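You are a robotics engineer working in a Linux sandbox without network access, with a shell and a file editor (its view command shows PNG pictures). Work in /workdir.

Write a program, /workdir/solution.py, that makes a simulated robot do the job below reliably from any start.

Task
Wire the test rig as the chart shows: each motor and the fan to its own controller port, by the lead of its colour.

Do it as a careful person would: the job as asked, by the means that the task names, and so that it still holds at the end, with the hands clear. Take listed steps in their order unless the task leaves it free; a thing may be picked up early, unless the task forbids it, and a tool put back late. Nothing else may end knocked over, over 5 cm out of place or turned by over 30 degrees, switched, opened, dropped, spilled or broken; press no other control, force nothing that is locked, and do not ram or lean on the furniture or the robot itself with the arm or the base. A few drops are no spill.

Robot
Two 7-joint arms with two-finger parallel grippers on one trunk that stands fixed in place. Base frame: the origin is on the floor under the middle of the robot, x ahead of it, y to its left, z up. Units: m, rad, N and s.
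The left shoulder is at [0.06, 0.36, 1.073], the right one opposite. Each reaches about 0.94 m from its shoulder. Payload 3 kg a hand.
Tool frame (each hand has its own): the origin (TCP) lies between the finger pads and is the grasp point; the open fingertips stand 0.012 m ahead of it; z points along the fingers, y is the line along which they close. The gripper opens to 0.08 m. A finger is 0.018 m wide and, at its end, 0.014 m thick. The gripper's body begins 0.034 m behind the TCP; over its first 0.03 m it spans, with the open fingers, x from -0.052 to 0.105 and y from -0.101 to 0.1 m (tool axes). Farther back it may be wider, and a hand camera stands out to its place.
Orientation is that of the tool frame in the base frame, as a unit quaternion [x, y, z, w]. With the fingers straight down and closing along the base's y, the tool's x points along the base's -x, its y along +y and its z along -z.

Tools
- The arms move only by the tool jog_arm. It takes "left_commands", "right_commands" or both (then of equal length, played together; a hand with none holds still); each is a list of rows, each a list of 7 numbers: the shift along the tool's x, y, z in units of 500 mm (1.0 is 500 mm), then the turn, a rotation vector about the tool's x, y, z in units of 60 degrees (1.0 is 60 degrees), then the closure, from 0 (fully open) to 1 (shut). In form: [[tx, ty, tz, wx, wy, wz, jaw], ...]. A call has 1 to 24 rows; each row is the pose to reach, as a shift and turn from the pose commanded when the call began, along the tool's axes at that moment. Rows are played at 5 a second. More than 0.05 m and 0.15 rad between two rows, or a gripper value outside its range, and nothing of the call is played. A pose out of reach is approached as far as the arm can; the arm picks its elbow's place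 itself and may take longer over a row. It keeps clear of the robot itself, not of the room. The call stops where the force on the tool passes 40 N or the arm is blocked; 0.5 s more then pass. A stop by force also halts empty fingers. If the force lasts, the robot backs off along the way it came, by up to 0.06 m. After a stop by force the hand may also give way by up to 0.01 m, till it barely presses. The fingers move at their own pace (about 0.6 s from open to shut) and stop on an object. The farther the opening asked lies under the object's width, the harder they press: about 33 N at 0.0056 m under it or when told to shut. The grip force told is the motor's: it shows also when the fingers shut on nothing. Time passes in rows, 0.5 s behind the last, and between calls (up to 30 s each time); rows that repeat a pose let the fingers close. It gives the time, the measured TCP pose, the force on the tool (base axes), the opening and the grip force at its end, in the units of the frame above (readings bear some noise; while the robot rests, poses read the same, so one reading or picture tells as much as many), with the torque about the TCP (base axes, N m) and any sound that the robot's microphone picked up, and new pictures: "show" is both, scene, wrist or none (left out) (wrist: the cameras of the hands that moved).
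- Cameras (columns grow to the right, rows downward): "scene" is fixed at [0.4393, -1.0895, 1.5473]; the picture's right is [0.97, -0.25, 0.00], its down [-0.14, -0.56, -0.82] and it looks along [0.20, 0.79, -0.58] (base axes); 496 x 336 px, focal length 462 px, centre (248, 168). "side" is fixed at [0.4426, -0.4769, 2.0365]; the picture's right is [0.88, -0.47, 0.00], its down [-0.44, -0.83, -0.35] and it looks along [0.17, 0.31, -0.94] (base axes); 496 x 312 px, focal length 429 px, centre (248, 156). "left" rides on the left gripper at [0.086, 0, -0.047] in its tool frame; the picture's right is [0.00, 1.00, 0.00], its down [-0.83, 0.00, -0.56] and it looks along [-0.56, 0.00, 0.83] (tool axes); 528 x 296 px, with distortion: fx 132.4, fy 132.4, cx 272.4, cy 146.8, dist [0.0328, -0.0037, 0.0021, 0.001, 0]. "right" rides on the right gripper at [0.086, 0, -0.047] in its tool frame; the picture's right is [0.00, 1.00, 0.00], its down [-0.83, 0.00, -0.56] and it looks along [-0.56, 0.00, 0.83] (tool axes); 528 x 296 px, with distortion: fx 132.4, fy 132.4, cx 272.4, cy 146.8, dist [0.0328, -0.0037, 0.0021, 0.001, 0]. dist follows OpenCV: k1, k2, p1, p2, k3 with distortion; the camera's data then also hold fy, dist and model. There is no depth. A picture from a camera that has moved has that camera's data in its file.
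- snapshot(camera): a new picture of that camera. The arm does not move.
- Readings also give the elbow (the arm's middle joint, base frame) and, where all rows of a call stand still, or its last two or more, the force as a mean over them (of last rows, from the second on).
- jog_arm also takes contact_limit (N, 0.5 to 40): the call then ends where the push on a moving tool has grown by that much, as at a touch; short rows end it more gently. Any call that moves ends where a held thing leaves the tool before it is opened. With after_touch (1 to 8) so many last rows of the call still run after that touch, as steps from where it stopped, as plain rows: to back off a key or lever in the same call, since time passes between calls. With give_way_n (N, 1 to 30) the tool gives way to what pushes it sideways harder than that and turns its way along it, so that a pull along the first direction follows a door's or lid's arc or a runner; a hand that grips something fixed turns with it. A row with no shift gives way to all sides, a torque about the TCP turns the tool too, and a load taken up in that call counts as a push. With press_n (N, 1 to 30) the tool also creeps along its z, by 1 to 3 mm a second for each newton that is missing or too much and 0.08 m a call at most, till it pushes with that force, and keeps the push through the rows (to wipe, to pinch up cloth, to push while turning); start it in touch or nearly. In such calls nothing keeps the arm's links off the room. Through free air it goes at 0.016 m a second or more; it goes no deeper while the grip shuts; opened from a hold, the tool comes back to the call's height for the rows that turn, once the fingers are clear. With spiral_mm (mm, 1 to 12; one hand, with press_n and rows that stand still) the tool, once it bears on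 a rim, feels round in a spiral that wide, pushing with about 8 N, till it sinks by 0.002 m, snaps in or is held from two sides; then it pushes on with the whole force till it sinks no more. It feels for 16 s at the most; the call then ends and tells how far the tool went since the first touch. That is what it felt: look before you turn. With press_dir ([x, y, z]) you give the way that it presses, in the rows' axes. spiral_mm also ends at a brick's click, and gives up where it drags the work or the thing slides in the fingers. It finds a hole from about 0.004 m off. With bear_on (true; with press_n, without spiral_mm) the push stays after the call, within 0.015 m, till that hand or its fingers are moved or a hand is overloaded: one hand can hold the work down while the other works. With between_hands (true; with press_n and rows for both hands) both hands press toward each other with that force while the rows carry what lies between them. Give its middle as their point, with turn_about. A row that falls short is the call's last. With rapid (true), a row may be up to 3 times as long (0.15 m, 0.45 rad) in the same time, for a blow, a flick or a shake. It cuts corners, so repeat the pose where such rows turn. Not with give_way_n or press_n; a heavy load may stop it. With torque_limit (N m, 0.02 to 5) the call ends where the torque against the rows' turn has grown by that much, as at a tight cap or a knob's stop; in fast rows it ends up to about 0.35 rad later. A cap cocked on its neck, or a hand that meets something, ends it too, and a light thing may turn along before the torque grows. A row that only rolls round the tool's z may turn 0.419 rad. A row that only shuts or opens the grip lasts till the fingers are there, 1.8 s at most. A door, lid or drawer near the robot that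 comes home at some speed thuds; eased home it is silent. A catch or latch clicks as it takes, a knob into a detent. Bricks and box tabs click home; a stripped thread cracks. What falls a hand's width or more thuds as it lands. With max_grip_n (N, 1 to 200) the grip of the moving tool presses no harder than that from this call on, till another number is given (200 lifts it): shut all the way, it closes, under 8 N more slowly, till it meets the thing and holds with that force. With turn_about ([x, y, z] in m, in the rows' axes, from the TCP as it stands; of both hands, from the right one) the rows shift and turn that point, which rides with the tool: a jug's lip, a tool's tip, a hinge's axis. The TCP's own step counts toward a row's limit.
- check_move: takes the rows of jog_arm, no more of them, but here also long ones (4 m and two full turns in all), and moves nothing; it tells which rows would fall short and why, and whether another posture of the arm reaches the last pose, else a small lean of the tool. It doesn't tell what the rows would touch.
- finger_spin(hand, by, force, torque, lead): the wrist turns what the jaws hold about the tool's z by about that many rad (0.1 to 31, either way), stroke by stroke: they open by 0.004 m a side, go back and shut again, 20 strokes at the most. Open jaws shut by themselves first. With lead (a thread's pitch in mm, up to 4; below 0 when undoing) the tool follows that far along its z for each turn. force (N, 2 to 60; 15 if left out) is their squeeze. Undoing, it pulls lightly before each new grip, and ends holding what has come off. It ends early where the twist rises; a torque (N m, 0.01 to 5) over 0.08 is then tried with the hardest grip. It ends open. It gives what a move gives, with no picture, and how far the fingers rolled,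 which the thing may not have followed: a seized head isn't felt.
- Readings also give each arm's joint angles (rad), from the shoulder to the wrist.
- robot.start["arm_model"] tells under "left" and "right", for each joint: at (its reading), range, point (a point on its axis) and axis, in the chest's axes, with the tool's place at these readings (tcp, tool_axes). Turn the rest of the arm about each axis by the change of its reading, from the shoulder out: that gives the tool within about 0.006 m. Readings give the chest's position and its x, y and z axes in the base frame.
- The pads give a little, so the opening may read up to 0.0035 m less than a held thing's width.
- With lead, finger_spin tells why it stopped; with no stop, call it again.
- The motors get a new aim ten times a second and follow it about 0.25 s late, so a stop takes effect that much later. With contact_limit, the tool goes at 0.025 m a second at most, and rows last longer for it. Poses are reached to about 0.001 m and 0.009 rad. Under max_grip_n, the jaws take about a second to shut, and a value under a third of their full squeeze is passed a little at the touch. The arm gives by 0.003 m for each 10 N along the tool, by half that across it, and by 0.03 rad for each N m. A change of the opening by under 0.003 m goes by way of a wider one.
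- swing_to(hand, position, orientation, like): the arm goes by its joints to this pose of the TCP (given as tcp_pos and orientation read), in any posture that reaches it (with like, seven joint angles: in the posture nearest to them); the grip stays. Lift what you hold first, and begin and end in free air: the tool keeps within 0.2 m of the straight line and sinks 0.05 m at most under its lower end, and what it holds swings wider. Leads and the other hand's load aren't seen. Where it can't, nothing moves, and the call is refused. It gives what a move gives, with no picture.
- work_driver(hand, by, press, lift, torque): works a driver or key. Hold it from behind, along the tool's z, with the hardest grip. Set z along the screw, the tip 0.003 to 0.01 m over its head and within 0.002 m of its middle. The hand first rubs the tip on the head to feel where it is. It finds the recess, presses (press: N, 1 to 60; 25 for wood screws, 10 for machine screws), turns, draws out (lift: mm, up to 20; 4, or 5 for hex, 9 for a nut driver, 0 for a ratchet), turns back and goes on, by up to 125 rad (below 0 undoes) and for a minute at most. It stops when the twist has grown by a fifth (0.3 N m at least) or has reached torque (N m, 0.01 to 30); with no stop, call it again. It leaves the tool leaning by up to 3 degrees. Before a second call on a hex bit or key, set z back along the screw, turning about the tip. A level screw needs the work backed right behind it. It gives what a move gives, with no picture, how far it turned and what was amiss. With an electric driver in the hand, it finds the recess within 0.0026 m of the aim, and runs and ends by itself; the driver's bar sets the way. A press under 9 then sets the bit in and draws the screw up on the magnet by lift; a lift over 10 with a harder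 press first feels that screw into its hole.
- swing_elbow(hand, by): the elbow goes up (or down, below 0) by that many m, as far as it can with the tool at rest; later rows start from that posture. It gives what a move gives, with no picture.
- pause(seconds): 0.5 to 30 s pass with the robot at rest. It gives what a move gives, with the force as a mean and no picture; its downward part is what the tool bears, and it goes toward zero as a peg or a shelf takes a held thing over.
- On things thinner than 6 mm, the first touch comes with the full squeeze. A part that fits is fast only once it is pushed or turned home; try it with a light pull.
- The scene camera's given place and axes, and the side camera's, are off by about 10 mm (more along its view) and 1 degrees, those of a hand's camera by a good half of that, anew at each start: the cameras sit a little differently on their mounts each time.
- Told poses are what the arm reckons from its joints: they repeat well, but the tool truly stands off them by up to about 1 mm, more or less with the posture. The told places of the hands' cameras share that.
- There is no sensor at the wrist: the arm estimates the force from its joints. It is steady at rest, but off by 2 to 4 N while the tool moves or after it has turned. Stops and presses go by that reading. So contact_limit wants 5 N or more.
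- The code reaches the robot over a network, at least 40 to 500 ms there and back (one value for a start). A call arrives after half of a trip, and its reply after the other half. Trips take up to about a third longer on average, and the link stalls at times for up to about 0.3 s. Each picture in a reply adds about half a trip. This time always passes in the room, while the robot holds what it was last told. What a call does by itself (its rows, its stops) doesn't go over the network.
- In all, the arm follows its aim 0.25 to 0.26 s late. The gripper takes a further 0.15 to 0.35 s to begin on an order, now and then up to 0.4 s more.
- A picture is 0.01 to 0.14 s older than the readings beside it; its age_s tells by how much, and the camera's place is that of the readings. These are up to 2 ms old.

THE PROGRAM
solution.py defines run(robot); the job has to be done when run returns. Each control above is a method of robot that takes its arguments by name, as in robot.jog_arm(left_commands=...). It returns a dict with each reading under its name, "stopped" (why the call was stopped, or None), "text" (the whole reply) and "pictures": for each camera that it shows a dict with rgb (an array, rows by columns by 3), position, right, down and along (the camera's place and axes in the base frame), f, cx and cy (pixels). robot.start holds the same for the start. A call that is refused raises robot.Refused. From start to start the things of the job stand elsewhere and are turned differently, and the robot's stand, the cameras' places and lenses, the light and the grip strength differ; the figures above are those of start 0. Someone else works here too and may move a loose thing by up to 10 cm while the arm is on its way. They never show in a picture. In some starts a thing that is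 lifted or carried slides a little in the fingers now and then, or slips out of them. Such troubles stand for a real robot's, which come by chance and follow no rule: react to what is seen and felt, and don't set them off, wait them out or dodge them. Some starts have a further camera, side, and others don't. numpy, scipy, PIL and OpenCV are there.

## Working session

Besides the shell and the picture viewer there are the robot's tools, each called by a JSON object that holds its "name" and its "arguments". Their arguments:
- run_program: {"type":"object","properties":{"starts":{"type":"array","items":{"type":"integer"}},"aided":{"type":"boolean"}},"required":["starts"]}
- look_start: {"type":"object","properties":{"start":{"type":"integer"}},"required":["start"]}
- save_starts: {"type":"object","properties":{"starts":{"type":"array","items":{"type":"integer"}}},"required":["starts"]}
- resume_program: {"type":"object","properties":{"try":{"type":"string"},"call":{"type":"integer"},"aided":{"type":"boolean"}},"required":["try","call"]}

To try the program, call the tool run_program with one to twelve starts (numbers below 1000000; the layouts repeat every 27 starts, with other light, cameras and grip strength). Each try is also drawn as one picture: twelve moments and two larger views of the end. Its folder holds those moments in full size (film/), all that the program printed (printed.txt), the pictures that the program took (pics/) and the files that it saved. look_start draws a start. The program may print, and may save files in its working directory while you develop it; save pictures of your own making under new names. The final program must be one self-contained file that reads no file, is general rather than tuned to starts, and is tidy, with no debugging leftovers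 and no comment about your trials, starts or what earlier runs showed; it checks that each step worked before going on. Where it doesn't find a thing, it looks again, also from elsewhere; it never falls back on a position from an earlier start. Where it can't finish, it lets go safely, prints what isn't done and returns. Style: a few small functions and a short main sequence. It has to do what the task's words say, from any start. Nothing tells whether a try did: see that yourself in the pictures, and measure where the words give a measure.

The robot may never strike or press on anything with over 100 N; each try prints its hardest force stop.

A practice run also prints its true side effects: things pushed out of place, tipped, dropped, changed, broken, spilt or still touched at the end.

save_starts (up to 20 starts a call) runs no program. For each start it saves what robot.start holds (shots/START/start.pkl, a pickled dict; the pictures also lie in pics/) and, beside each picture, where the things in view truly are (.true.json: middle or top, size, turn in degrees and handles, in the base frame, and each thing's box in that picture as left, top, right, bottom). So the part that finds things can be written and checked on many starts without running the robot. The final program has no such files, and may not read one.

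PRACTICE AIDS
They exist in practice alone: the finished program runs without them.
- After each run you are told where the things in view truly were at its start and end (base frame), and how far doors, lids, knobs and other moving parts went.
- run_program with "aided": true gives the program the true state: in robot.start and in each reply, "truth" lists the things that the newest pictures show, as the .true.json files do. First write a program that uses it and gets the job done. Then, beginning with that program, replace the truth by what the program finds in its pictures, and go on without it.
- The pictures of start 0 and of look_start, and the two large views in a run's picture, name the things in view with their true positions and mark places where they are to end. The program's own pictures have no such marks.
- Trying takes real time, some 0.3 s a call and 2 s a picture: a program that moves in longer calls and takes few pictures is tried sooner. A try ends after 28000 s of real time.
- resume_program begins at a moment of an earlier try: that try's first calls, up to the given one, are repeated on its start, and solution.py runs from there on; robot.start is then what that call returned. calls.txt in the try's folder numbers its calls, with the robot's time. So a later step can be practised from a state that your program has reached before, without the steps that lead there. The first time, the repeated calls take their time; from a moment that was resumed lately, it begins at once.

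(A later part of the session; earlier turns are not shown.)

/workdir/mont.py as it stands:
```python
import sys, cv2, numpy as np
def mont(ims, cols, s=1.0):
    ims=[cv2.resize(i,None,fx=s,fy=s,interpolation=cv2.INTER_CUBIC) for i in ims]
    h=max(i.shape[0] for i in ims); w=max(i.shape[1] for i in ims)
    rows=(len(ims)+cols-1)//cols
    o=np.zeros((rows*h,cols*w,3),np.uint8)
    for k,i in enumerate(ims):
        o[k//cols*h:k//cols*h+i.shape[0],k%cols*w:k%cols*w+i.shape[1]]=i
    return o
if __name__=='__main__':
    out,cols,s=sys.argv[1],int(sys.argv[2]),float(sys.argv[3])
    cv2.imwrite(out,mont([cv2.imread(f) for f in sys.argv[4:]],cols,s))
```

View /workdir/v/a.png

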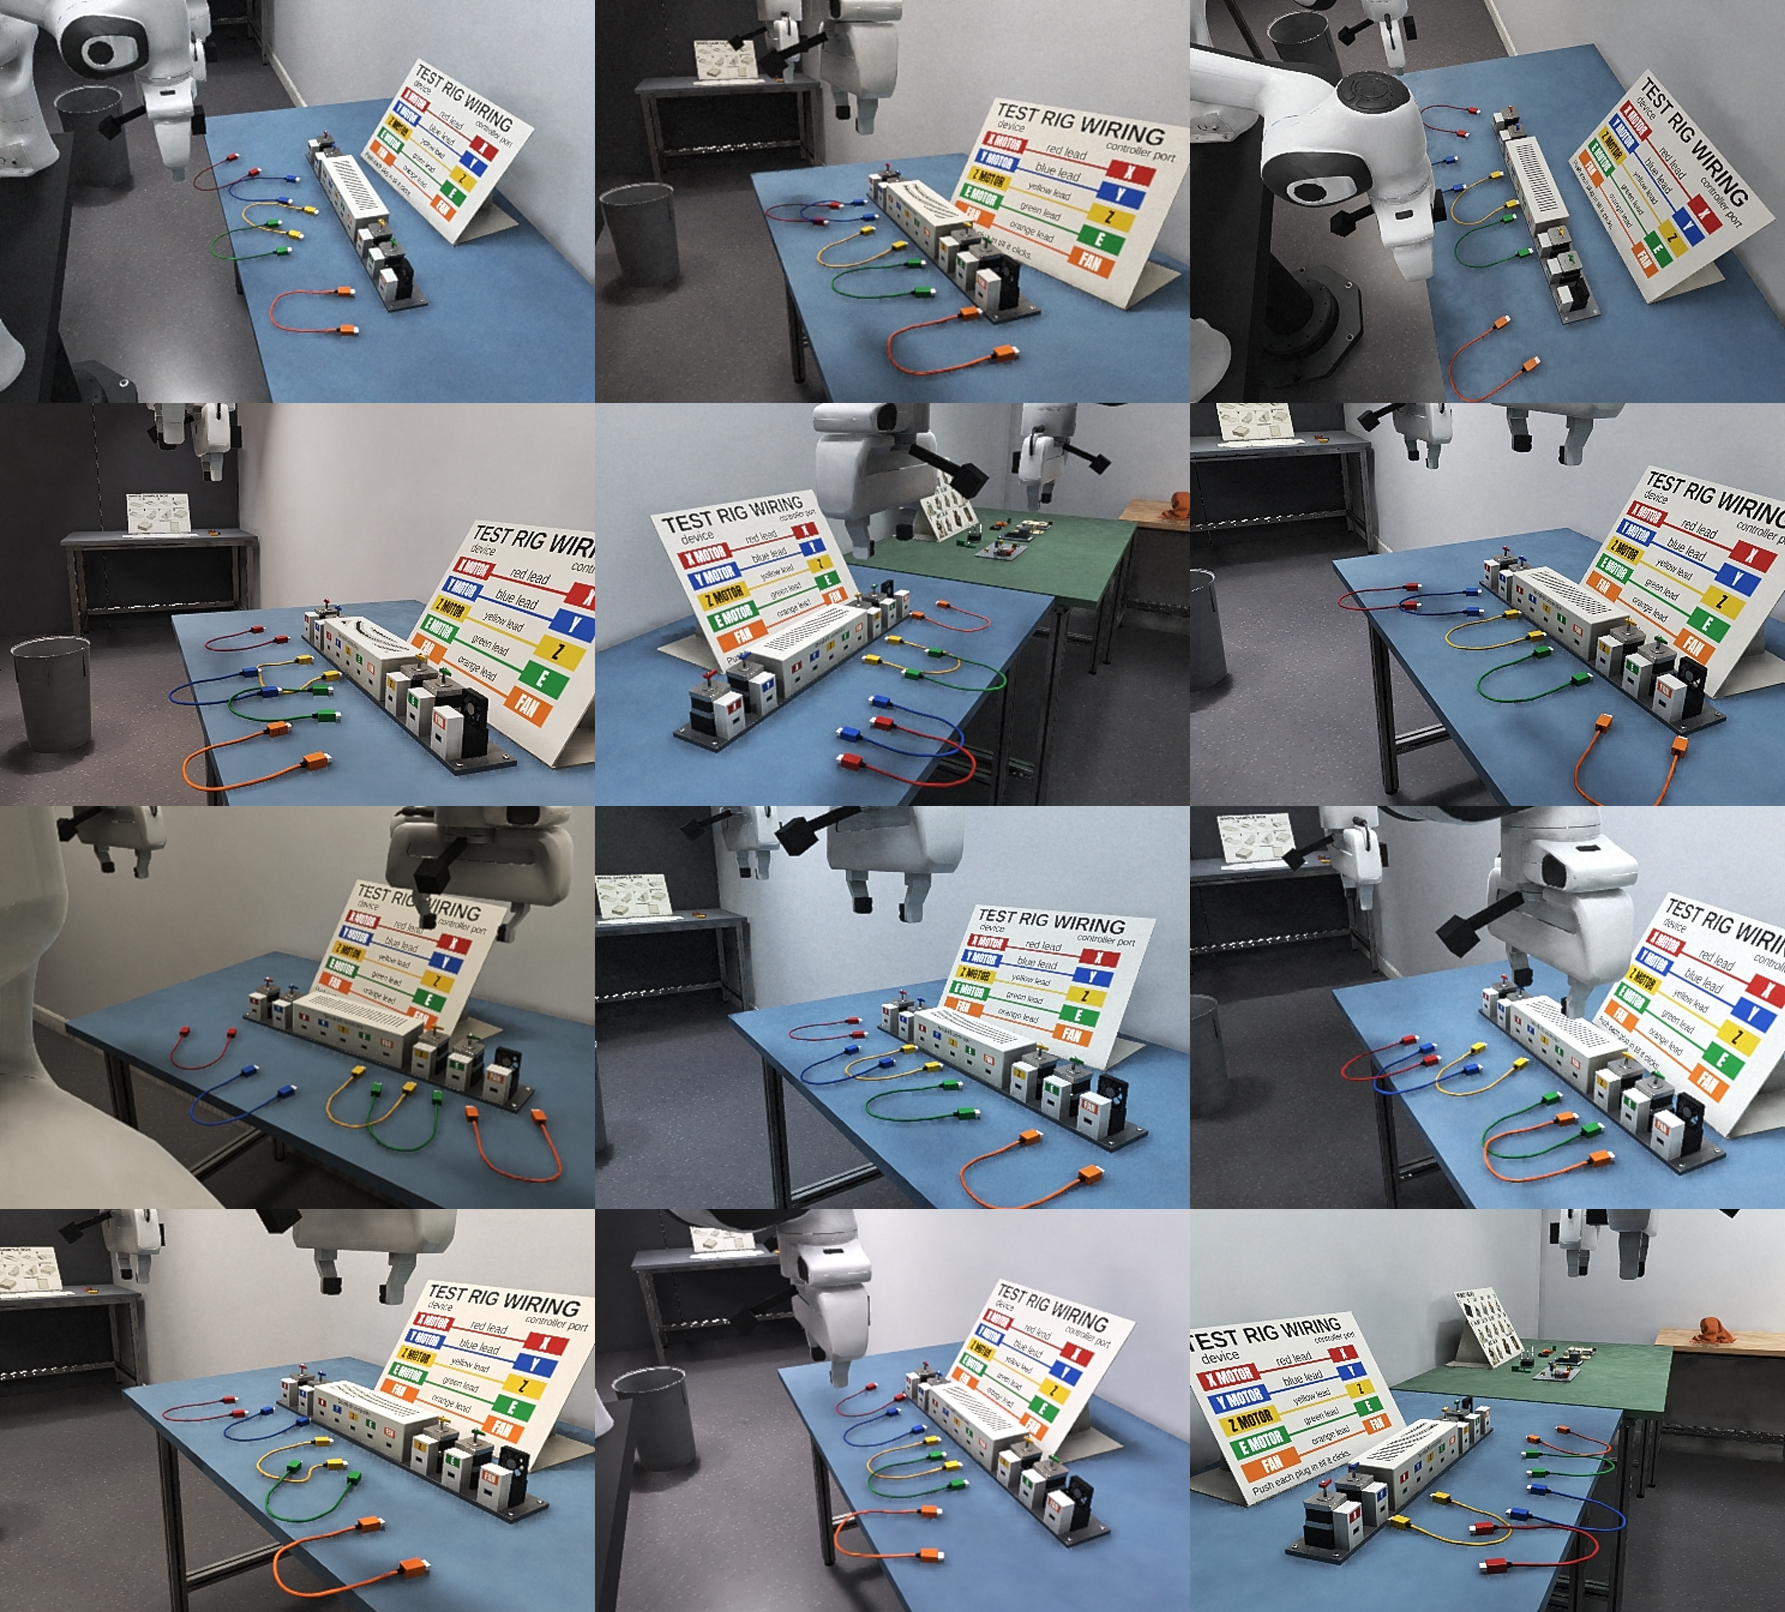

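View /workdir/v/b.png

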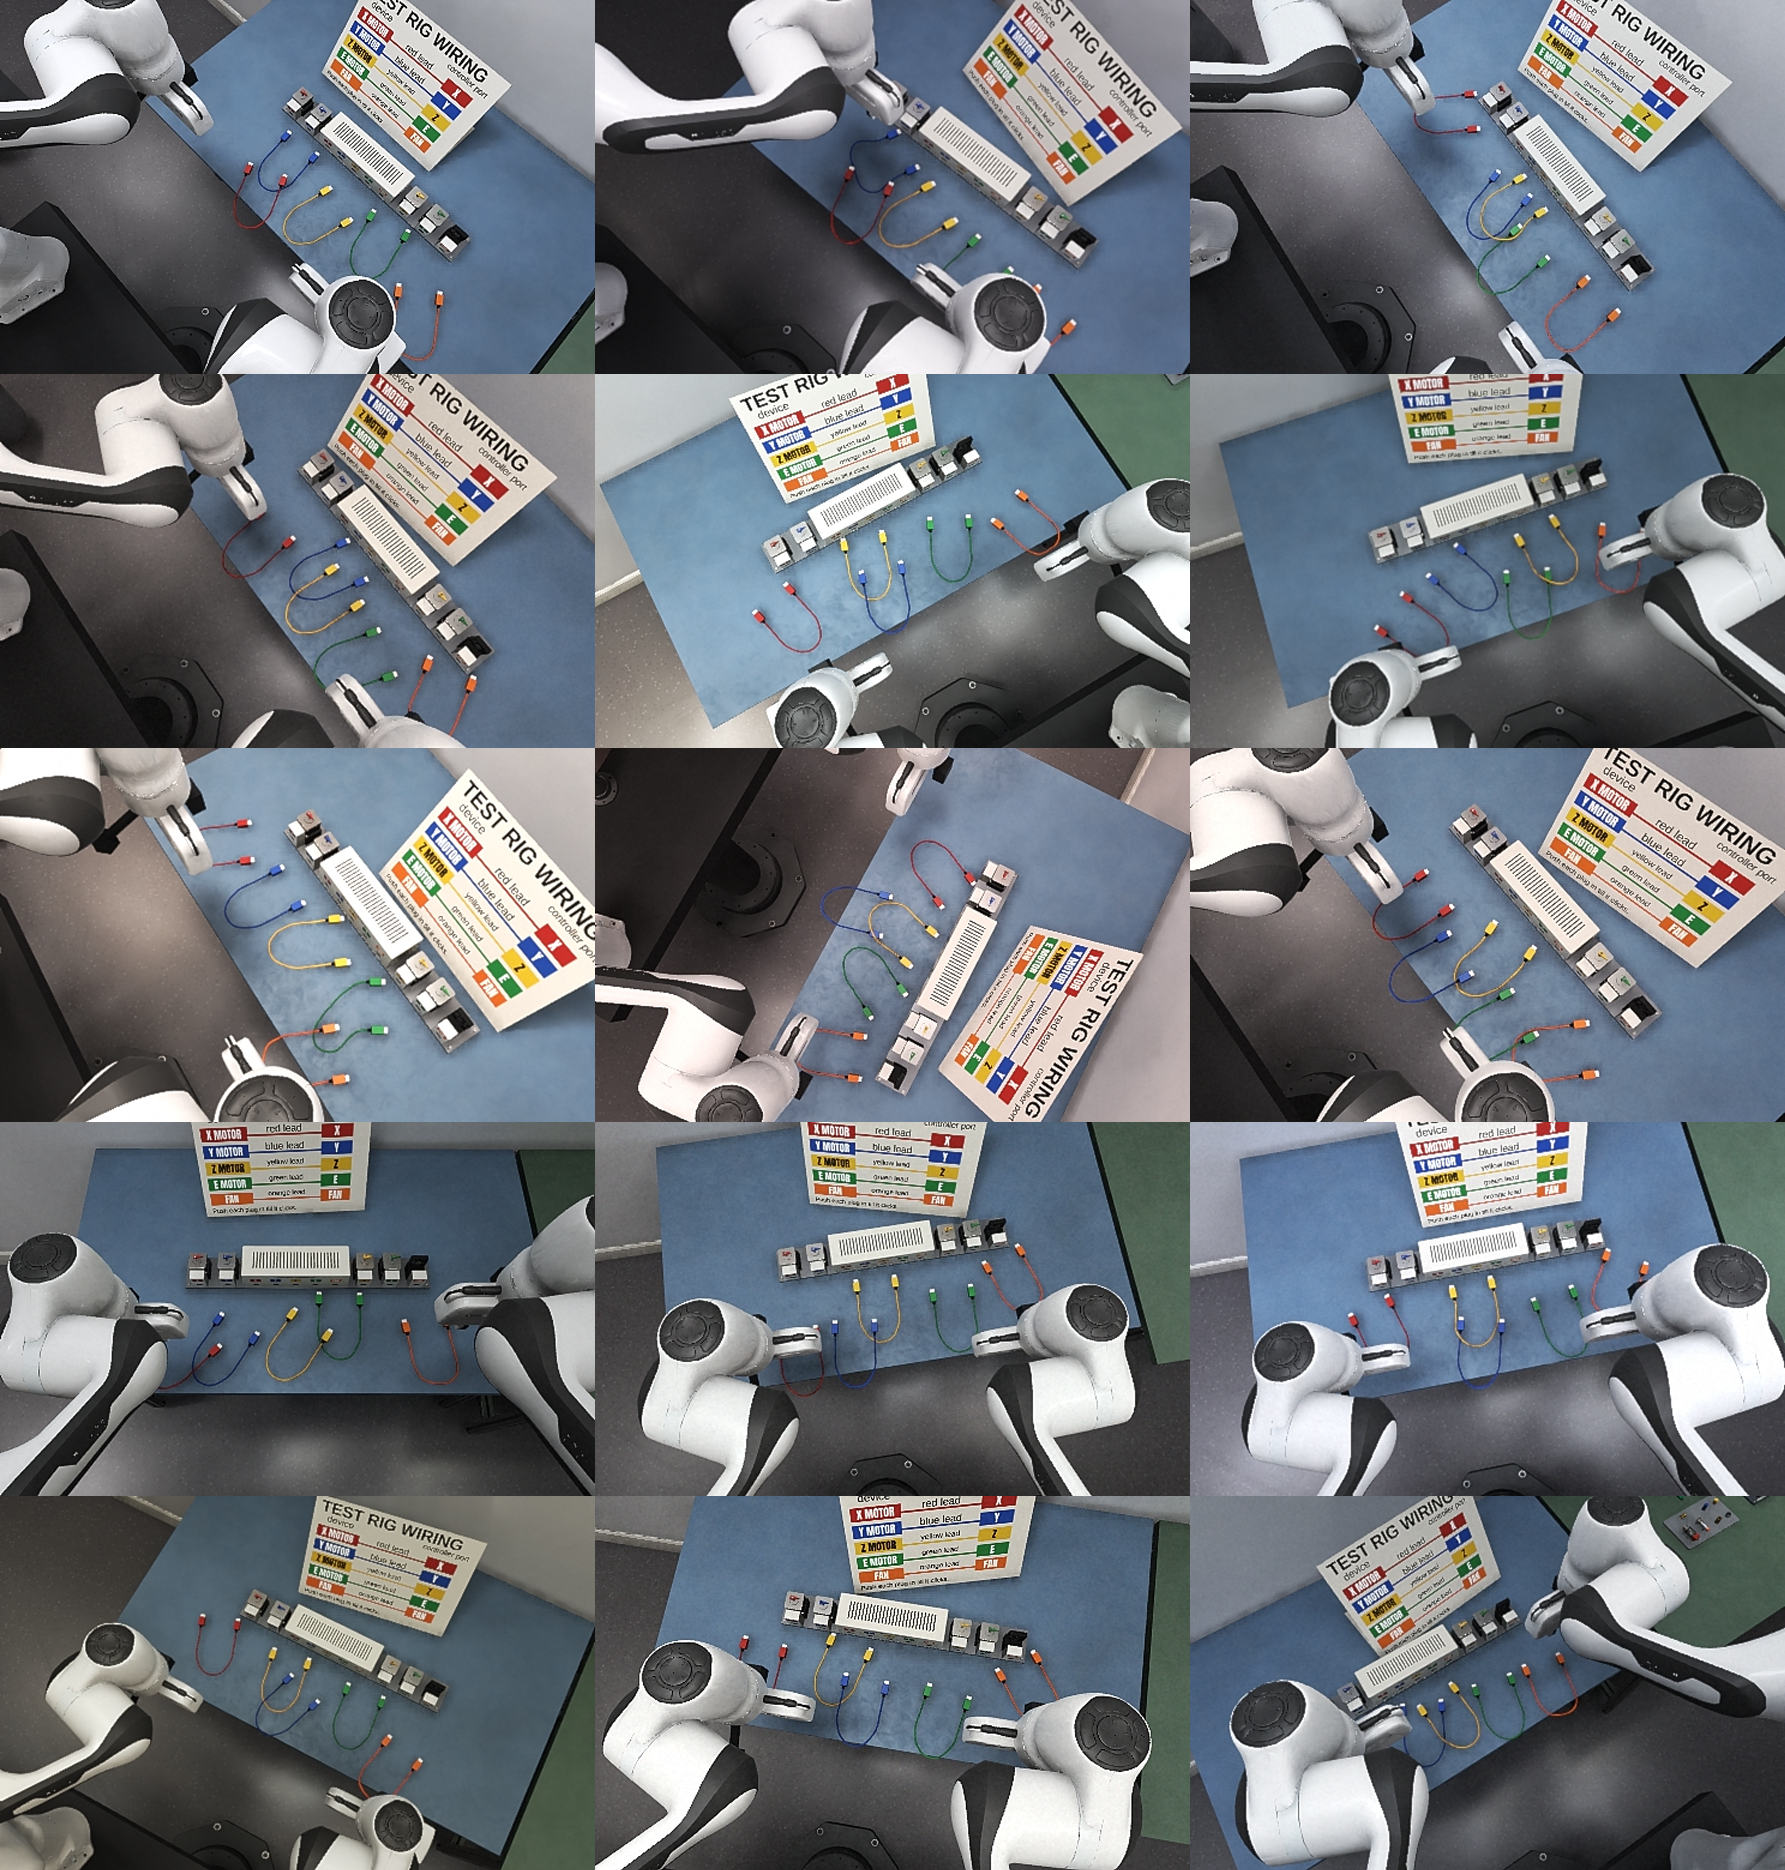

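View /workdir/v/c.png

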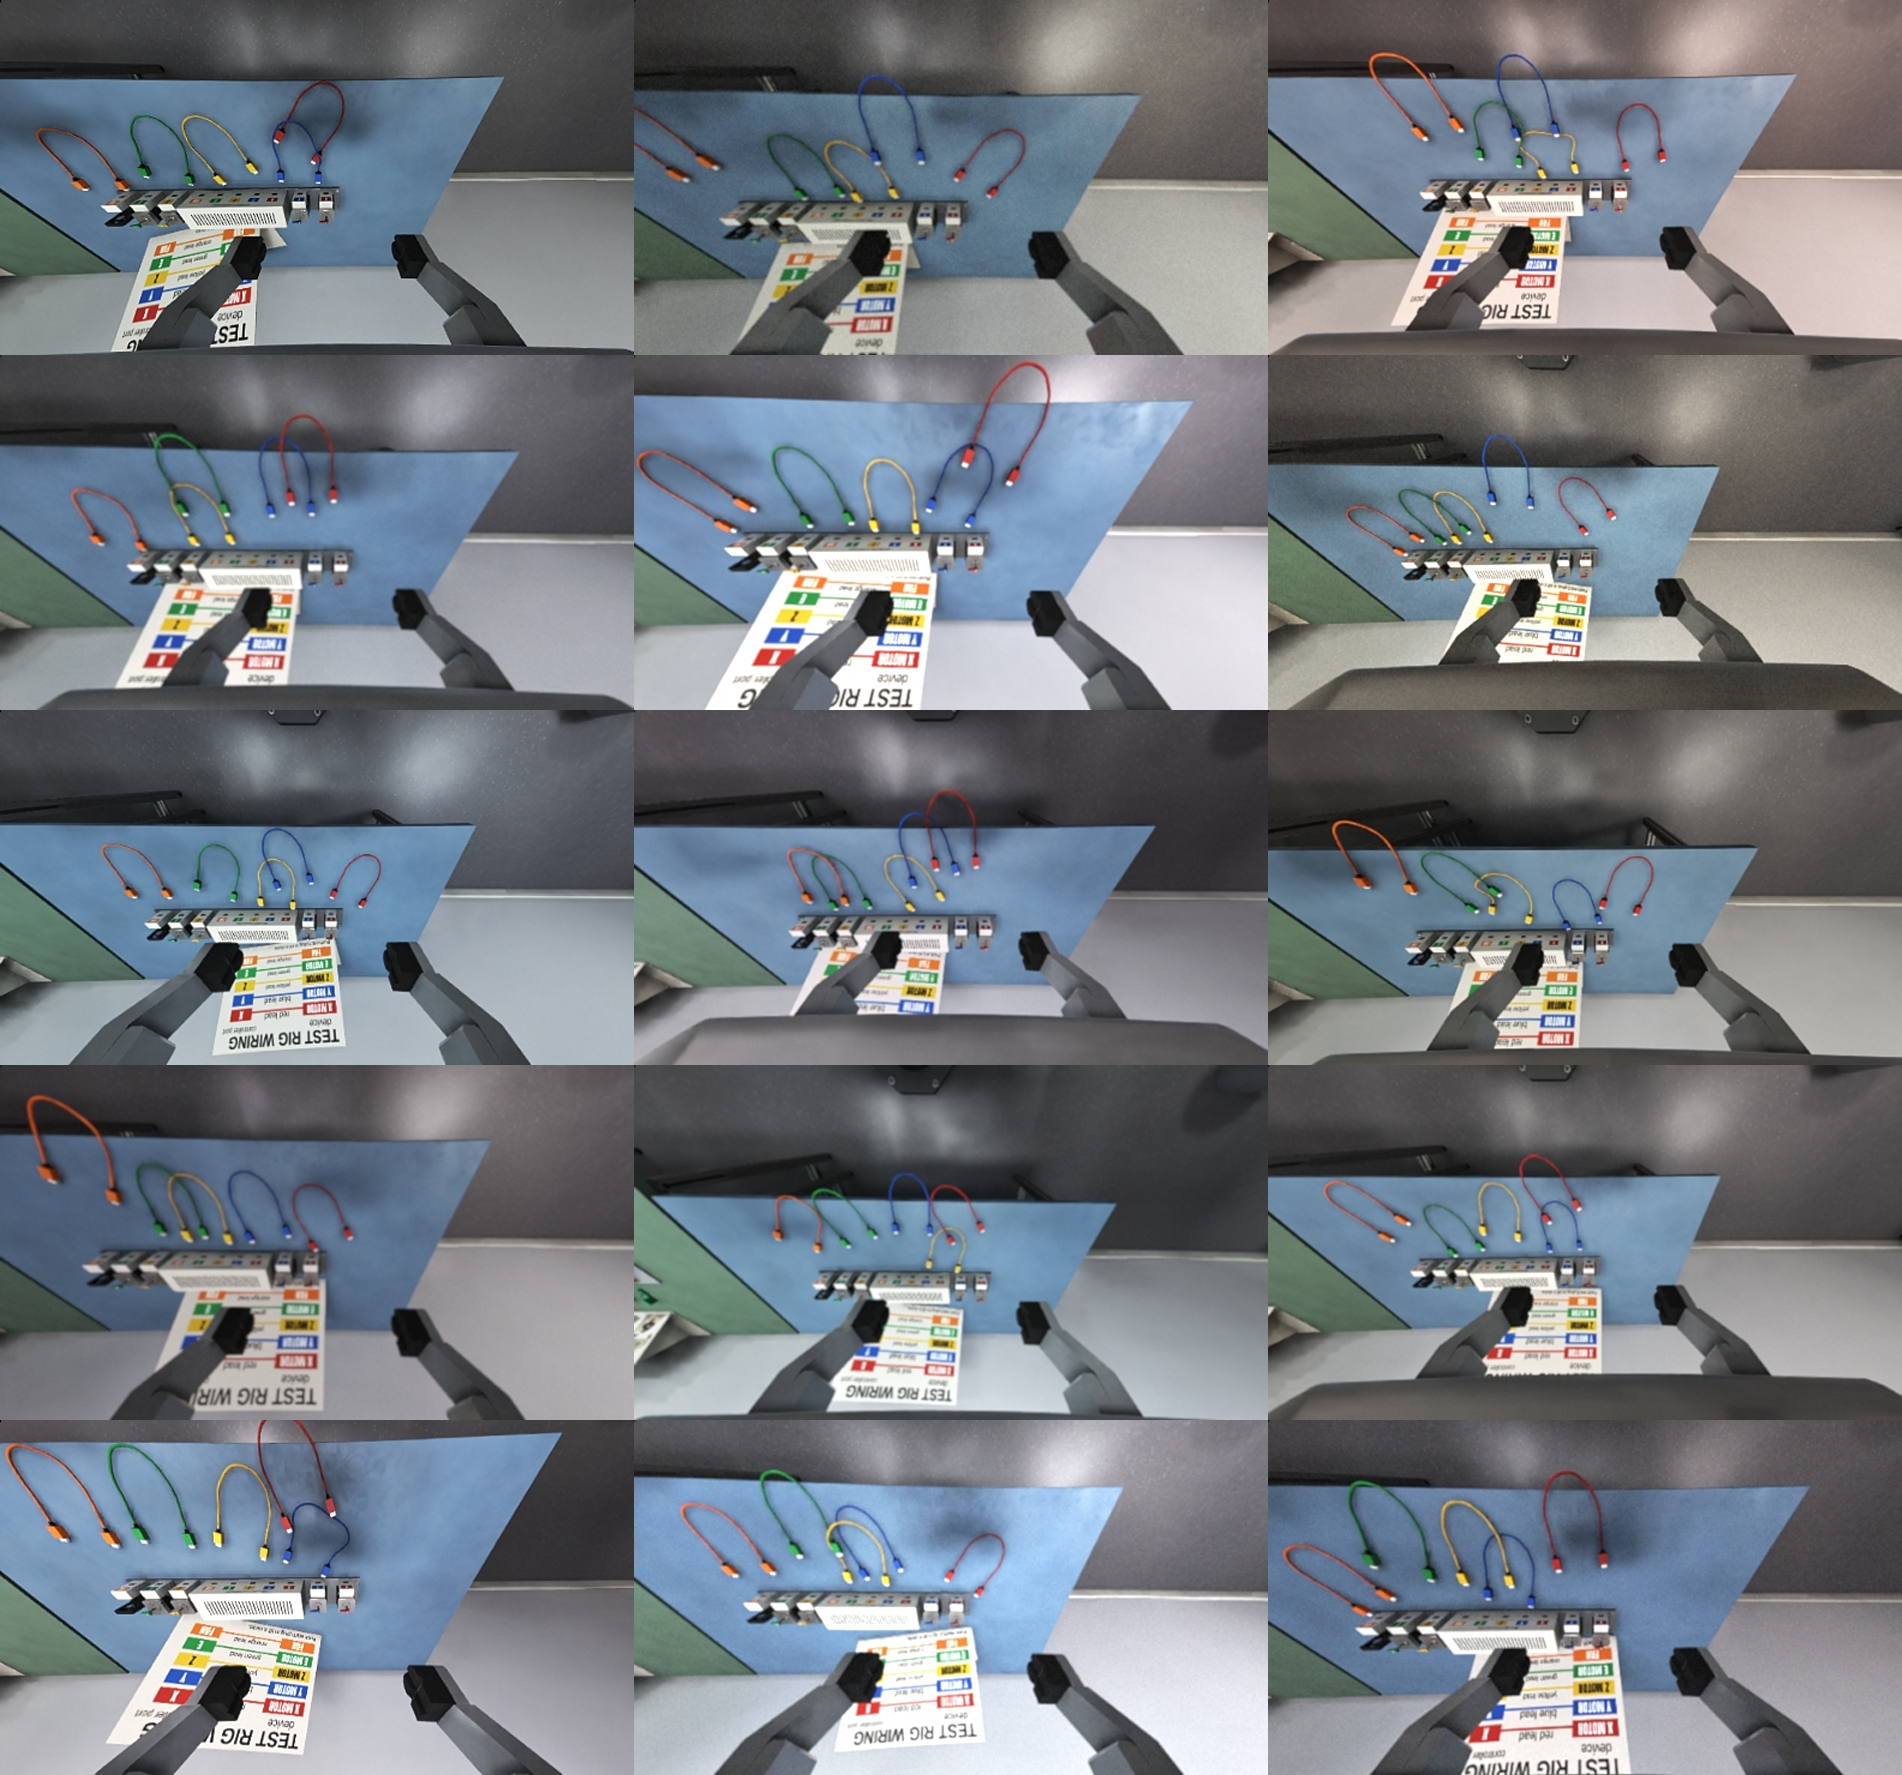

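```bash
cd /workdir; python - <<'E'
import pickle,json,numpy as np, scipy, cv2
from scipy.spatial.transform import Rotation as Rot
np.set_printoptions(precision=3,suppress=True,linewidth=200)
print(scipy.__version__,cv2.__version__,np.__version__)
for s in range(40):
    d=pickle.load(open(f'shots/{s}/start.pkl','rb'))
    o=[]
    for h in ('left','right'):
        p=d['pictures'][h];R=Rot.from_quat(d[h+'_orientation']).as_matrix()
        o+= [R.T@(p['position']-d[h+'_tcp_pos']),R.T@p['along']]
    print(s,*o[:3],p['cx'],p['cy'],p['dist'][0])
E
cat > kin.py <<'E'
import pickle,numpy as np
from scipy.spatial.transform import Rotation as Rot
from scipy.optimize import least_squares
np.set_printoptions(precision=3,suppress=True,linewidth=200)
M=pickle.load(open('shots/0/start.pkl','rb'))['arm_model']
def fk(h,q):
    m=M[h];R=np.eye(3);t=np.zeros(3)
    for a,p,q0,qi in zip(m['axis'],m['point'],m['at'],q):
        r=Rot.from_rotvec(np.array(a)*(qi-q0)).as_matrix();p=np.array(p)
        t=t+R@(p-r@p);R=R@r
    return R@m['tcp']+t+[0,0,1.073],R@np.array(m['tool_axes']).T
def ori(yaw,tilt,flip=True):
    R0=np.diag([1.,-1,-1]) if flip else np.diag([-1.,1,-1])
    return Rot.from_euler('z',yaw,degrees=True).as_matrix()@Rot.from_euler('y',-tilt,degrees=True).as_matrix()@R0
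def ik(h,p,R,q0):
    lo,hi=np.array(M[h]['range']).T
    def f(q):
        a,b=fk(h,q);return np.r_[(a-p)*10,Rot.from_matrix(b@R.T).as_rotvec(),0.003*(q-q0)]
    r=least_squares(f,np.clip(q0,lo+.01,hi-.01),bounds=(lo,hi));return r.x,np.linalg.norm(r.fun[:6])
if __name__=='__main__':
  for h,sg in (('left',1),('right',-1)):
    for tilt in (20,35):
      for p in ([.8,.25*sg,.775],[.8,0,.775],[.8,-.1*sg,.775],[.6,0.1*sg,.76],[.6,.3*sg,.76]):
        for yaw in (-40,0,40):
            q,e=ik(h,np.array(p),ori(yaw,tilt),np.array([.4,.6,0,1.5,0,1,-2.6]))
            print(h,tilt,p,yaw,q,round(e,3))
E
python kin.py | head -30
```

```text
1.16.1 4.12.0 2.3.5
0 [ 0.086 -0.    -0.047] [-0.563 -0.     0.827] [ 0.085 -0.    -0.047] 272.4 146.8 0.0328
1 [ 0.085  0.    -0.048] [-0.563 -0.001  0.826] [ 0.086  0.    -0.048] 272.4 146.8 0.0328
2 [ 0.086  0.    -0.047] [-0.562 -0.001  0.827] [ 0.085 -0.    -0.047] 272.4 146.8 0.0328
3 [ 0.086  0.    -0.047] [-0.561 -0.001  0.828] [ 0.086  0.    -0.047] 272.4 146.8 0.0328
4 [ 0.085  0.    -0.047] [-0.564 -0.     0.826] [ 0.085  0.001 -0.047] 272.4 146.8 0.0328
5 [ 0.086  0.    -0.047] [-0.562 -0.     0.827] [ 0.087  0.    -0.047] 272.4 146.8 0.0328
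6 [ 0.085 -0.001 -0.047] [-0.563 -0.001  0.826] [ 0.085 -0.    -0.047] 272.4 146.8 0.0328
7 [ 0.086  0.    -0.047] [-0.562 -0.     0.827] [ 0.086  0.001 -0.047] 272.4 146.8 0.0328
8 [ 0.086  0.    -0.047] [-0.562 -0.002  0.827] [ 0.086  0.001 -0.047] 272.4 146.8 0.0328
9 [ 0.086  0.    -0.047] [-0.562  0.     0.827] [ 0.085  0.001 -0.047] 272.4 146.8 0.0328
10 [ 0.085 -0.    -0.047] [-0.562 -0.001  0.827] [ 0.085 -0.    -0.047] 272.4 146.8 0.0328
11 [ 0.086 -0.    -0.047] [-0.563  0.002  0.827] [ 0.086 -0.001 -0.047] 272.4 146.8 0.0328
12 [ 0.086  0.001 -0.047] [-0.562 -0.     0.827] [ 0.086  0.001 -0.047] 272.4 146.8 0.0328
13 [ 0.085 -0.    -0.047] [-0.562  0.     0.827] [ 0.085 -0.001 -0.047] 272.4 146.8 0.0328
14 [ 0.086  0.    -0.047] [-0.563 -0.001  0.827] [ 0.086  0.    -0.047] 272.4 146.8 0.0328
15 [ 0.086 -0.    -0.047] [-0.562 -0.001  0.827] [ 0.086 -0.001 -0.047] 272.4 146.8 0.0328
16 [ 0.086 -0.    -0.047] [-0.564  0.001  0.826] [ 0.085 -0.    -0.048] 272.4 146.8 0.0328
17 [ 0.086 -0.001 -0.047] [-0.561  0.     0.828] [ 0.085 -0.001 -0.047] 272.4 146.8 0.0328
18 [ 0.086  0.    -0.047] [-0.562 -0.001  0.827] [ 0.085  0.    -0.047] 272.4 146.8 0.0328
19 [ 0.085 -0.    -0.047] [-0.562 -0.001  0.827] [ 0.085 -0.001 -0.047] 272.4 146.8 0.0328
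20 [ 0.085  0.    -0.047] [-0.563  0.     0.827] [ 0.086  0.001 -0.047] 272.4 146.8 0.0328
21 [ 0.086 -0.    -0.047] [-0.563  0.001  0.827] [ 0.086 -0.001 -0.048] 272.4 146.8 0.0328
22 [ 0.086  0.    -0.047] [-0.562  0.002  0.827] [ 0.084  0.    -0.046] 272.4 146.8 0.0328
23 [ 0.086  0.001 -0.047] [-0.561  0.002  0.828] [ 0.086  0.001 -0.047] 272.4 146.8 0.0328
24 [ 0.086 -0.    -0.047] [-0.562  0.001  0.827] [ 0.085 -0.    -0.047] 272.4 146.8 0.0328
25 [ 0.085 -0.    -0.047] [-0.564 -0.002  0.826] [ 0.085 -0.001 -0.047] 272.4 146.8 0.0328
26 [ 0.086 -0.    -0.047] [-0.564 -0.     0.826] [ 0.086 -0.001 -0.047] 272.4 146.8 0.0328
27 [ 0.086 -0.    -0.047] [-0.562  0.001  0.827] [ 0.086 -0.001 -0.047] 272.4 146.8 0.0328
28 [ 0.085  0.    -0.047] [-0.562 -0.001  0.827] [ 0.085  0.001 -0.047] 272.4 146.8 0.0328
29 [ 0.086  0.    -0.047] [-0.563 -0.001  0.826] [ 0.085  0.001 -0.047] 272.4 146.8 0.0328
30 [ 0.086 -0.    -0.047] [-0.561 -0.002  0.828] [ 0.086 -0.001 -0.047] 272.4 146.8 0.0328
31 [ 0.086  0.    -0.047] [-0.563 -0.001  0.827] [ 0.086 -0.    -0.048] 272.4 146.8 0.0328
32 [ 0.086 -0.    -0.047] [-0.564 -0.     0.826] [ 0.086 -0.001 -0.047] 272.4 146.8 0.0328
33 [ 0.086 -0.    -0.047] [-0.563 -0.001  0.826] [ 0.086 -0.001 -0.047] 272.4 146.8 0.0328
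34 [ 0.085  0.001 -0.047] [-0.563  0.001  0.827] [ 0.085  0.    -0.047] 272.4 146.8 0.0328
35 [ 0.086  0.    -0.047] [-0.562  0.001  0.827] [ 0.086  0.001 -0.047] 272.4 146.8 0.0328
36 [ 0.086 -0.    -0.047] [-0.563  0.     0.826] [ 0.085  0.    -0.048] 272.4 146.8 0.0328
37 [ 0.086 -0.001 -0.047] [-0.562  0.001  0.827] [ 0.086 -0.    -0.047] 272.4 146.8 0.0328
38 [ 0.086  0.    -0.047] [-0.563 -0.001  0.826] [ 0.087  0.001 -0.047] 272.4 146.8 0.0328
39 [ 0.086 -0.    -0.047] [-0.56   0.     0.828] [ 0.085 -0.    -0.047] 272.4 146.8 0.0328
left 20 [0.8, 0.25, 0.775] -40 [-0.219  0.985  0.399  1.542 -0.259  0.396 -3.648] 0.0
left 20 [0.8, 0.25, 0.775] 0 [ 0.165  0.916 -0.023  1.588 -0.118  0.294 -2.88 ] 0.0
left 20 [0.8, 0.25, 0.775] 40 [ 0.454  0.98  -0.336  1.486 -0.025  0.505 -2.133] 0.0
left 20 [0.8, 0, 0.775] -40 [ 0.308  1.178  0.208  1.095 -0.149  0.548 -3.37 ] 0.0
left 20 [0.8, 0, 0.775] 0 [ 0.532  1.182 -0.1    1.058 -0.132  0.601 -2.536] 0.0
left 20 [0.8, 0, 0.775] 40 [ 0.597  1.415 -0.239  0.584 -0.112  1.043 -1.821] 0.0
left 20 [0.8, -0.1, 0.775] -40 [ 0.532  1.513  0.06   0.467 -0.001  0.764 -3.314] 0.07
left 20 [0.8, -0.1, 0.775] 0 [ 0.641  1.515 -0.21   0.467 -0.002  0.79  -2.482] 0.114
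left 20 [0.8, -0.1, 0.775] 40 [ 0.698  1.515 -0.341  0.467 -0.002  0.872 -1.753] 0.275
left 20 [0.6, 0.1, 0.76] -40 [ 0.165  0.69   0.192  2.165 -0.465 -0.03  -3.079] 0.0
left 20 [0.6, 0.1, 0.76] 0 [ 0.765  0.688 -0.292  2.176 -0.061  0.001 -2.516] 0.0
left 20 [0.6, 0.1, 0.76] 40 [ 1.036  0.759 -0.521  2.071  0.032  0.304 -1.818] 0.0
left 20 [0.6, 0.3, 0.76] -40 [-0.461  0.666  0.4    2.313 -0.628 -0.036 -3.379] 0.0
left 20 [0.6, 0.3, 0.76] 0 [ 0.225  0.595 -0.14   2.377 -0.209 -0.177 -2.807] 0.0
left 20 [0.6, 0.3, 0.76] 40 [ 0.74   0.67  -0.51   2.325  0.197  0.034 -2.286] 0.0
left 35 [0.8, 0.25, 0.775] -40 [-0.44   1.089  0.603  1.644 -0.45   0.105 -3.64 ] 0.0
left 35 [0.8, 0.25, 0.775] 0 [ 0.291  0.944 -0.181  1.708 -0.153 -0.103 -2.755] 0.0
left 35 [0.8, 0.25, 0.775] 40 [ 0.725  1.08  -0.633  1.584 -0.023  0.304 -1.954] 0.0
left 35 [0.8, 0, 0.775] -40 [ 0.181  1.173  0.336  1.287 -0.308  0.148 -3.322] 0.0
left 35 [0.8, 0, 0.775] 0 [ 0.702  1.164 -0.342  1.26  -0.167  0.235 -2.345] 0.0
left 35 [0.8, 0, 0.775] 40 [ 0.739  1.352 -0.416  0.807 -0.248  0.884 -1.626] 0.0
left 35 [0.8, -0.1, 0.775] -40 [ 0.429  1.359  0.224  0.876 -0.173  0.321 -3.282] 0.0
left 35 [0.8, -0.1, 0.775] 0 [ 0.702  1.43  -0.278  0.698 -0.222  0.558 -2.251] 0.0
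left 35 [0.8, -0.1, 0.775] 40 [ 0.798  1.569 -0.607  0.467 -0.003  0.86  -1.632] 0.249
left 35 [0.6, 0.1, 0.76] -40 [ 0.297  0.761  0.015  2.218 -0.493 -0.459 -3.023] 0.0
left 35 [0.6, 0.1, 0.76] 0 [ 0.067  0.703  0.345  2.03  -2.005  0.412 -0.954] 0.0
left 35 [0.6, 0.1, 0.76] 40 [ 1.403  0.984 -0.816  2.09   0.163  0.254 -1.73 ] 0.0
left 35 [0.6, 0.3, 0.76] -40 [-0.281  0.75   0.099  2.26  -1.03  -0.479 -3.002] 0.0
left 35 [0.6, 0.3, 0.76] 0 [ 0.338  0.704 -0.2    2.433 -0.001 -0.576 -2.916] 0.009
left 35 [0.6, 0.3, 0.76] 40 [ 0.245  0.575 -0.123  2.189 -1.679  0.383 -0.683] 0.0
```

```bash
cd /workdir; cat > base0.py <<'E'
import pickle, numpy as np, cv2
from scipy.spatial.transform import Rotation as Rot
np.set_printoptions(precision=4,suppress=True,linewidth=200)
LOG=[]
def ori(yaw,tilt,roll=0):
    return Rot.from_euler('ZXY',[yaw,roll,-tilt],degrees=True).as_matrix()@np.diag([1.,-1,-1])
class Arm:
    def __init__(s,robot,h):
        s.robot=robot;s.h=h;s.jaw=0;s.take(robot.start)
    def take(s,r):
        s.r=r;s.p=np.array(r[s.h+'_tcp_pos']);s.R=Rot.from_quat(r[s.h+'_orientation']).as_matrix();LOG.append(r);return r
    def row(s,p,R):
        return [*map(float,s.R.T@(p-s.p)/.5),*map(float,Rot.from_matrix(s.R.T@R).as_rotvec()/(np.pi/3)),float(s.jaw)]
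    def jog(s,rows,**k):
        return s.take(s.robot.jog_arm(**{s.h+'_commands':rows},**k))
    def move(s,p=None,R=None,jaw=None,step=.04,hold=0,**k):
        p=s.p if p is None else np.array(p,float);R=s.R if R is None else R
        if jaw is not None:s.jaw=jaw
        w=Rot.from_matrix(s.R.T@R).as_rotvec()
        n=min(24-hold,int(max(np.linalg.norm(p-s.p)/step,np.linalg.norm(w)/.13))+1)
        rows=[s.row(s.p+(p-s.p)*t,s.R@Rot.from_rotvec(w*t).as_matrix()) for t in np.arange(1,n+1)/n]
        r=s.jog(rows+[rows[-1]]*hold,**k)
        print(s.h,'t',r['time_s'],'to',p,'err',(s.p-p)*1000,Rot.from_matrix(s.R@R.T).as_rotvec(),'F',r[s.h+'_ft_force'],'w',r[s.h+'_gripper_width'],r['stopped'],r[s.h+'_joint angles'])
        return r
    def flip(s):
        s.jog([[0,0,0,0,0,sg*3*(i+1)/9,0] for sg in [1 if s.h=='left' else -1] for i in range(9)])
        print(s.r[s.h+'_joint angles'])
def run(robot):
    try: main(robot)
    finally: pickle.dump(LOG,open('log.pkl','wb'))
E
cat base0.py - > solution.py <<'E'
def main(robot):
    L,R=Arm(robot,'left'),Arm(robot,'right')
    L.flip();R.flip()
    L.move([.6,.2,.95],ori(0,20),show='both')
    R.move([.6,-.25,.95],ori(0,20),show='wrist')
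    L.move([.66,.1,.82],ori(0,30),show='wrist')
    L.move([.70,.1,.79],ori(0,30),show='wrist')
    L.move([.70,.0,.79],ori(0,45),show='both')
    print(L.r['text'])
    L.move([.64,.137,.79],ori(26,30),show='wrist')
    L.move([.64,.137,.95],ori(0,30),show='wrist')
    L.move([.7,.05,.95],ori(0,30))
    R.move([.7,-.15,.95],ori(60,50),show='both')
    R.move([.7,-.15,.92],ori(80,70),show='both')
    robot.snapshot(camera='side')
E
```

```text
(no output)
```

{"name": "run_program", "arguments": {"starts": [0], "aided": true}}

```text
start 0: the program ran to its end; ended at 23 s after 13 calls; force stops 0; side effects: none; picture: runs/003_start0/film.png
truly, at the start (base frame, m): red lead middle [0.533, 0.142, 0.741]; red plug middle [0.593, 0.227, 0.746], turned -64.0 degrees; red plug middle [0.637, 0.137, 0.746], turned -64.0 degrees; blue lead middle [0.619, 0.07, 0.743]; blue plug middle [0.726, 0.083, 0.746], turned -115.0 degrees; blue plug middle [0.684, -0.007, 0.746], turned -115.0 degrees; yellow lead middle [0.632, -0.048, 0.743]; yellow plug middle [0.735, -0.062, 0.746], turned -126.0 degrees; yellow plug middle [0.676, -0.143, 0.746], turned -126.0 degrees; green lead middle [0.545, -0.138, 0.742]; green plug middle [0.638, -0.09, 0.747], turned -91.0 degrees; green plug middle [0.636, -0.19, 0.746], turned -91.0 degrees; orange lead middle [0.627, -0.364, 0.743]; orange plug middle [0.728, -0.34, 0.746], turned -106.0 degrees; orange plug middle [0.701, -0.437, 0.746], turned -106.0 degrees
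truly, at the end (base frame, m): red lead middle [0.533, 0.142, 0.741]; red plug middle [0.593, 0.227, 0.746], turned -64.0 degrees; red plug middle [0.637, 0.137, 0.746], turned -64.0 degrees; blue lead middle [0.619, 0.07, 0.743]; blue plug middle [0.726, 0.083, 0.746], turned -115.0 degrees; blue plug middle [0.684, -0.007, 0.746], turned -115.0 degrees; yellow lead middle [0.632, -0.048, 0.743]; yellow plug middle [0.735, -0.062, 0.746], turned -126.0 degrees; yellow plug middle [0.676, -0.143, 0.746], turned -126.0 degrees; green lead middle [0.545, -0.138, 0.742]; green plug middle [0.638, -0.09, 0.747], turned -91.0 degrees; green plug middle [0.636, -0.19, 0.746], turned -91.0 degrees; orange lead middle [0.627, -0.364, 0.743]; orange plug middle [0.728, -0.34, 0.746], turned -106.0 degrees; orange plug middle [0.701, -0.437, 0.746], turned -106.0 degrees; wiring chart middle [1.072, -0.034, 0.873], turned -81.0 degrees
 2.576, -0.276, 1.091, -2.712]
left t 6.4 to [0.6  0.2  0.95] err [-0.9  0.9 -0.3] [-0.0023 -0.0006  0.0016] F [-2.9, 1.0, -0.9] w 0.08 None [0.377, 0.115, -0.098, 2.389, -0.278, 0.312, -2.608]
right t 8.3 to [ 0.6  -0.25  0.95] err [ 0.2 -0.6 -0.5] [ 0.0007  0.0073 -0.0039] F [-0.2, -5.8, 2.7] w 0.08 None [0.768, 0.103, -0.56, 2.435, -0.059, 0.286, -2.866]
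left t 10.0 to [0.66 0.1  0.82] err [ 0.3 -0.2  0.1] [0.0042 0.006  0.0073] F [-2.2, 0.2, -0.1] w 0.08 None [0.764, 0.66, -0.408, 2.065, -0.531, -0.003, -2.11]
left t 11.3 to [0.7  0.1  0.79] err [ 0.6  0.5 -0.6] [ 0.0025 -0.0028 -0.0014] F [-2.0, 1.3, -0.5] w 0.08 None [0.654, 0.792, -0.332, 1.901, -0.524, 0.0, -2.147]
left t 12.6 to [0.7  0.   0.79] err [0.2 1.1 1. ] [-0.0026  0.0077  0.0011] F [-3.3, 1.4, 0.6] w 0.08 None [1.143, 1.061, -0.745, 1.778, -0.398, -0.126, -1.824]
time_s: 12.6
left_tcp_pos: [0.7002, 0.0011, 0.791]
left_orientation: [0.925, 0.001, 0.379, 0.001]
left_ft_force: [-3.3, 1.4, 0.6]
left_ft_torque: [0.24, 0.07, 0.12]
left_gripper_width: 0.08
left_gripper_force: 0.0
left_joint angles: [1.143, 1.061, -0.745, 1.778, -0.398, -0.126, -1.824]
left_elbow: [0.238, 0.1051, 1.1739]
right_tcp_pos: [0.6001, -0.2504, 0.9491]
right_orientation: [0.985, -0.002, 0.172, -0.001]
right_ft_force: [0.4, -5.5, 2.4]
right_ft_torque: [1.17, 0.09, 0.42]
right_gripper_width: 0.08
right_gripper_force: 0.2
right_joint angles: [0.768, 0.103, -0.56, 2.436, -0.066, 0.281, -2.859]
right_elbow: [0.1639, -0.3209, 1.3799]
left joints allow a turn about the tool's z of: [2.618, -5.411]
chest position: [-0.0001, 0.0001, 1.0731]
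chest axes: [[1.0, -0.0001, -0.0001], [0.0001, 1.0, -0.0001], [0.0001, 0.0001, 1.0]]
left t 14.2 to [0.64  0.137 0.79 ] err [-0.5 -1.3 -0.4] [-0.0027 -0.0108 -0.006 ] F [0.6, -1.3, -1.6] w 0.08 None [1.051, 0.766, -0.651, 2.124, -0.269, 0.082, -1.815]
left t 15.9 to [0.64  0.137 0.95 ] err [ 1.2 -0.1 -0.2] [ 0.     -0.0003  0.    ] F [-0.5, -0.3, -1.6] w 0.08 None [0.789, 0.279, -0.45, 2.253, -0.44, 0.162, -2.339]
left t 17.2 to [0.7  0.05 0.95] err [ 0.2  0.6 -0.1] [0.0023 0.006  0.0068] F [-4.4, 1.0, 0.4] w 0.08 None [0.777, 0.496, -0.344, 1.902, -0.274, 0.323, -2.386]
right t 20.8 to [ 0.7  -0.15  0.95] err [0.  0.7 0.6] [ 0.004  -0.0006  0.0014] F [1.0, -6.1, 1.2] w 0.08 None [-0.909, 1.051, 1.183, 2.066, -0.768, 0.161, -3.662]
right t 22.1 to [ 0.7  -0.15  0.92] err [-0.9  1.5 17.9] [-0.195   0.067  -0.2108] F [0.3, -5.4, 0.4] w 0.08 None [-1.058, 1.721, 1.45, 1.97, -1.326, 0.56, -3.639]
```

```bash
cd /workdir; d=runs/003_start0; ls $d $d/pics $d/film; cat $d/calls.txt | cut -c1-150; python mont.py v/a.png 2 1.8 $(ls $d/pics/*left.png | sed -n 2,7p)
```

```text
runs/003_start0:
calls.txt
film
film.png
log.pkl
pics
printed.txt
solution.py

runs/003_start0/film:
00_0s.png
01_0s.png
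02_6s.png
03_6s.png
04_13s.png
05_13s.png
06_21s.png
07_21s.png
08_22s.png
09_22s.png
10_23s.png
11_23s.png

runs/003_start0/pics:
000_left.json
000_left.png
000_right.json
000_right.png
000_scene.json
000_scene.png
000_side.json
000_side.png
003_left.json
003_left.png
003_scene.json
003_scene.png
004_right.json
004_right.png
005_left.json
005_left.png
006_left.json
006_left.png
007_left.json
007_left.png
007_scene.json
007_scene.png
008_left.json
008_left.png
009_left.json
009_left.png
011_right.json
011_right.png
011_scene.json
011_scene.png
012_right.json
012_right.png
012_scene.json
012_scene.png
013_side.json
013_side.png
1 2.4 s jog_arm
2 4.8 s jog_arm
3 6.4 s jog_arm
4 8.3 s jog_arm
5 10.0 s jog_arm
6 11.3 s jog_arm
7 12.6 s jog_arm
8 14.2 s jog_arm
9 15.9 s jog_arm
10 17.2 s jog_arm
11 20.8 s jog_arm
12 22.1 s jog_arm
13 22.4 s snapshot
```

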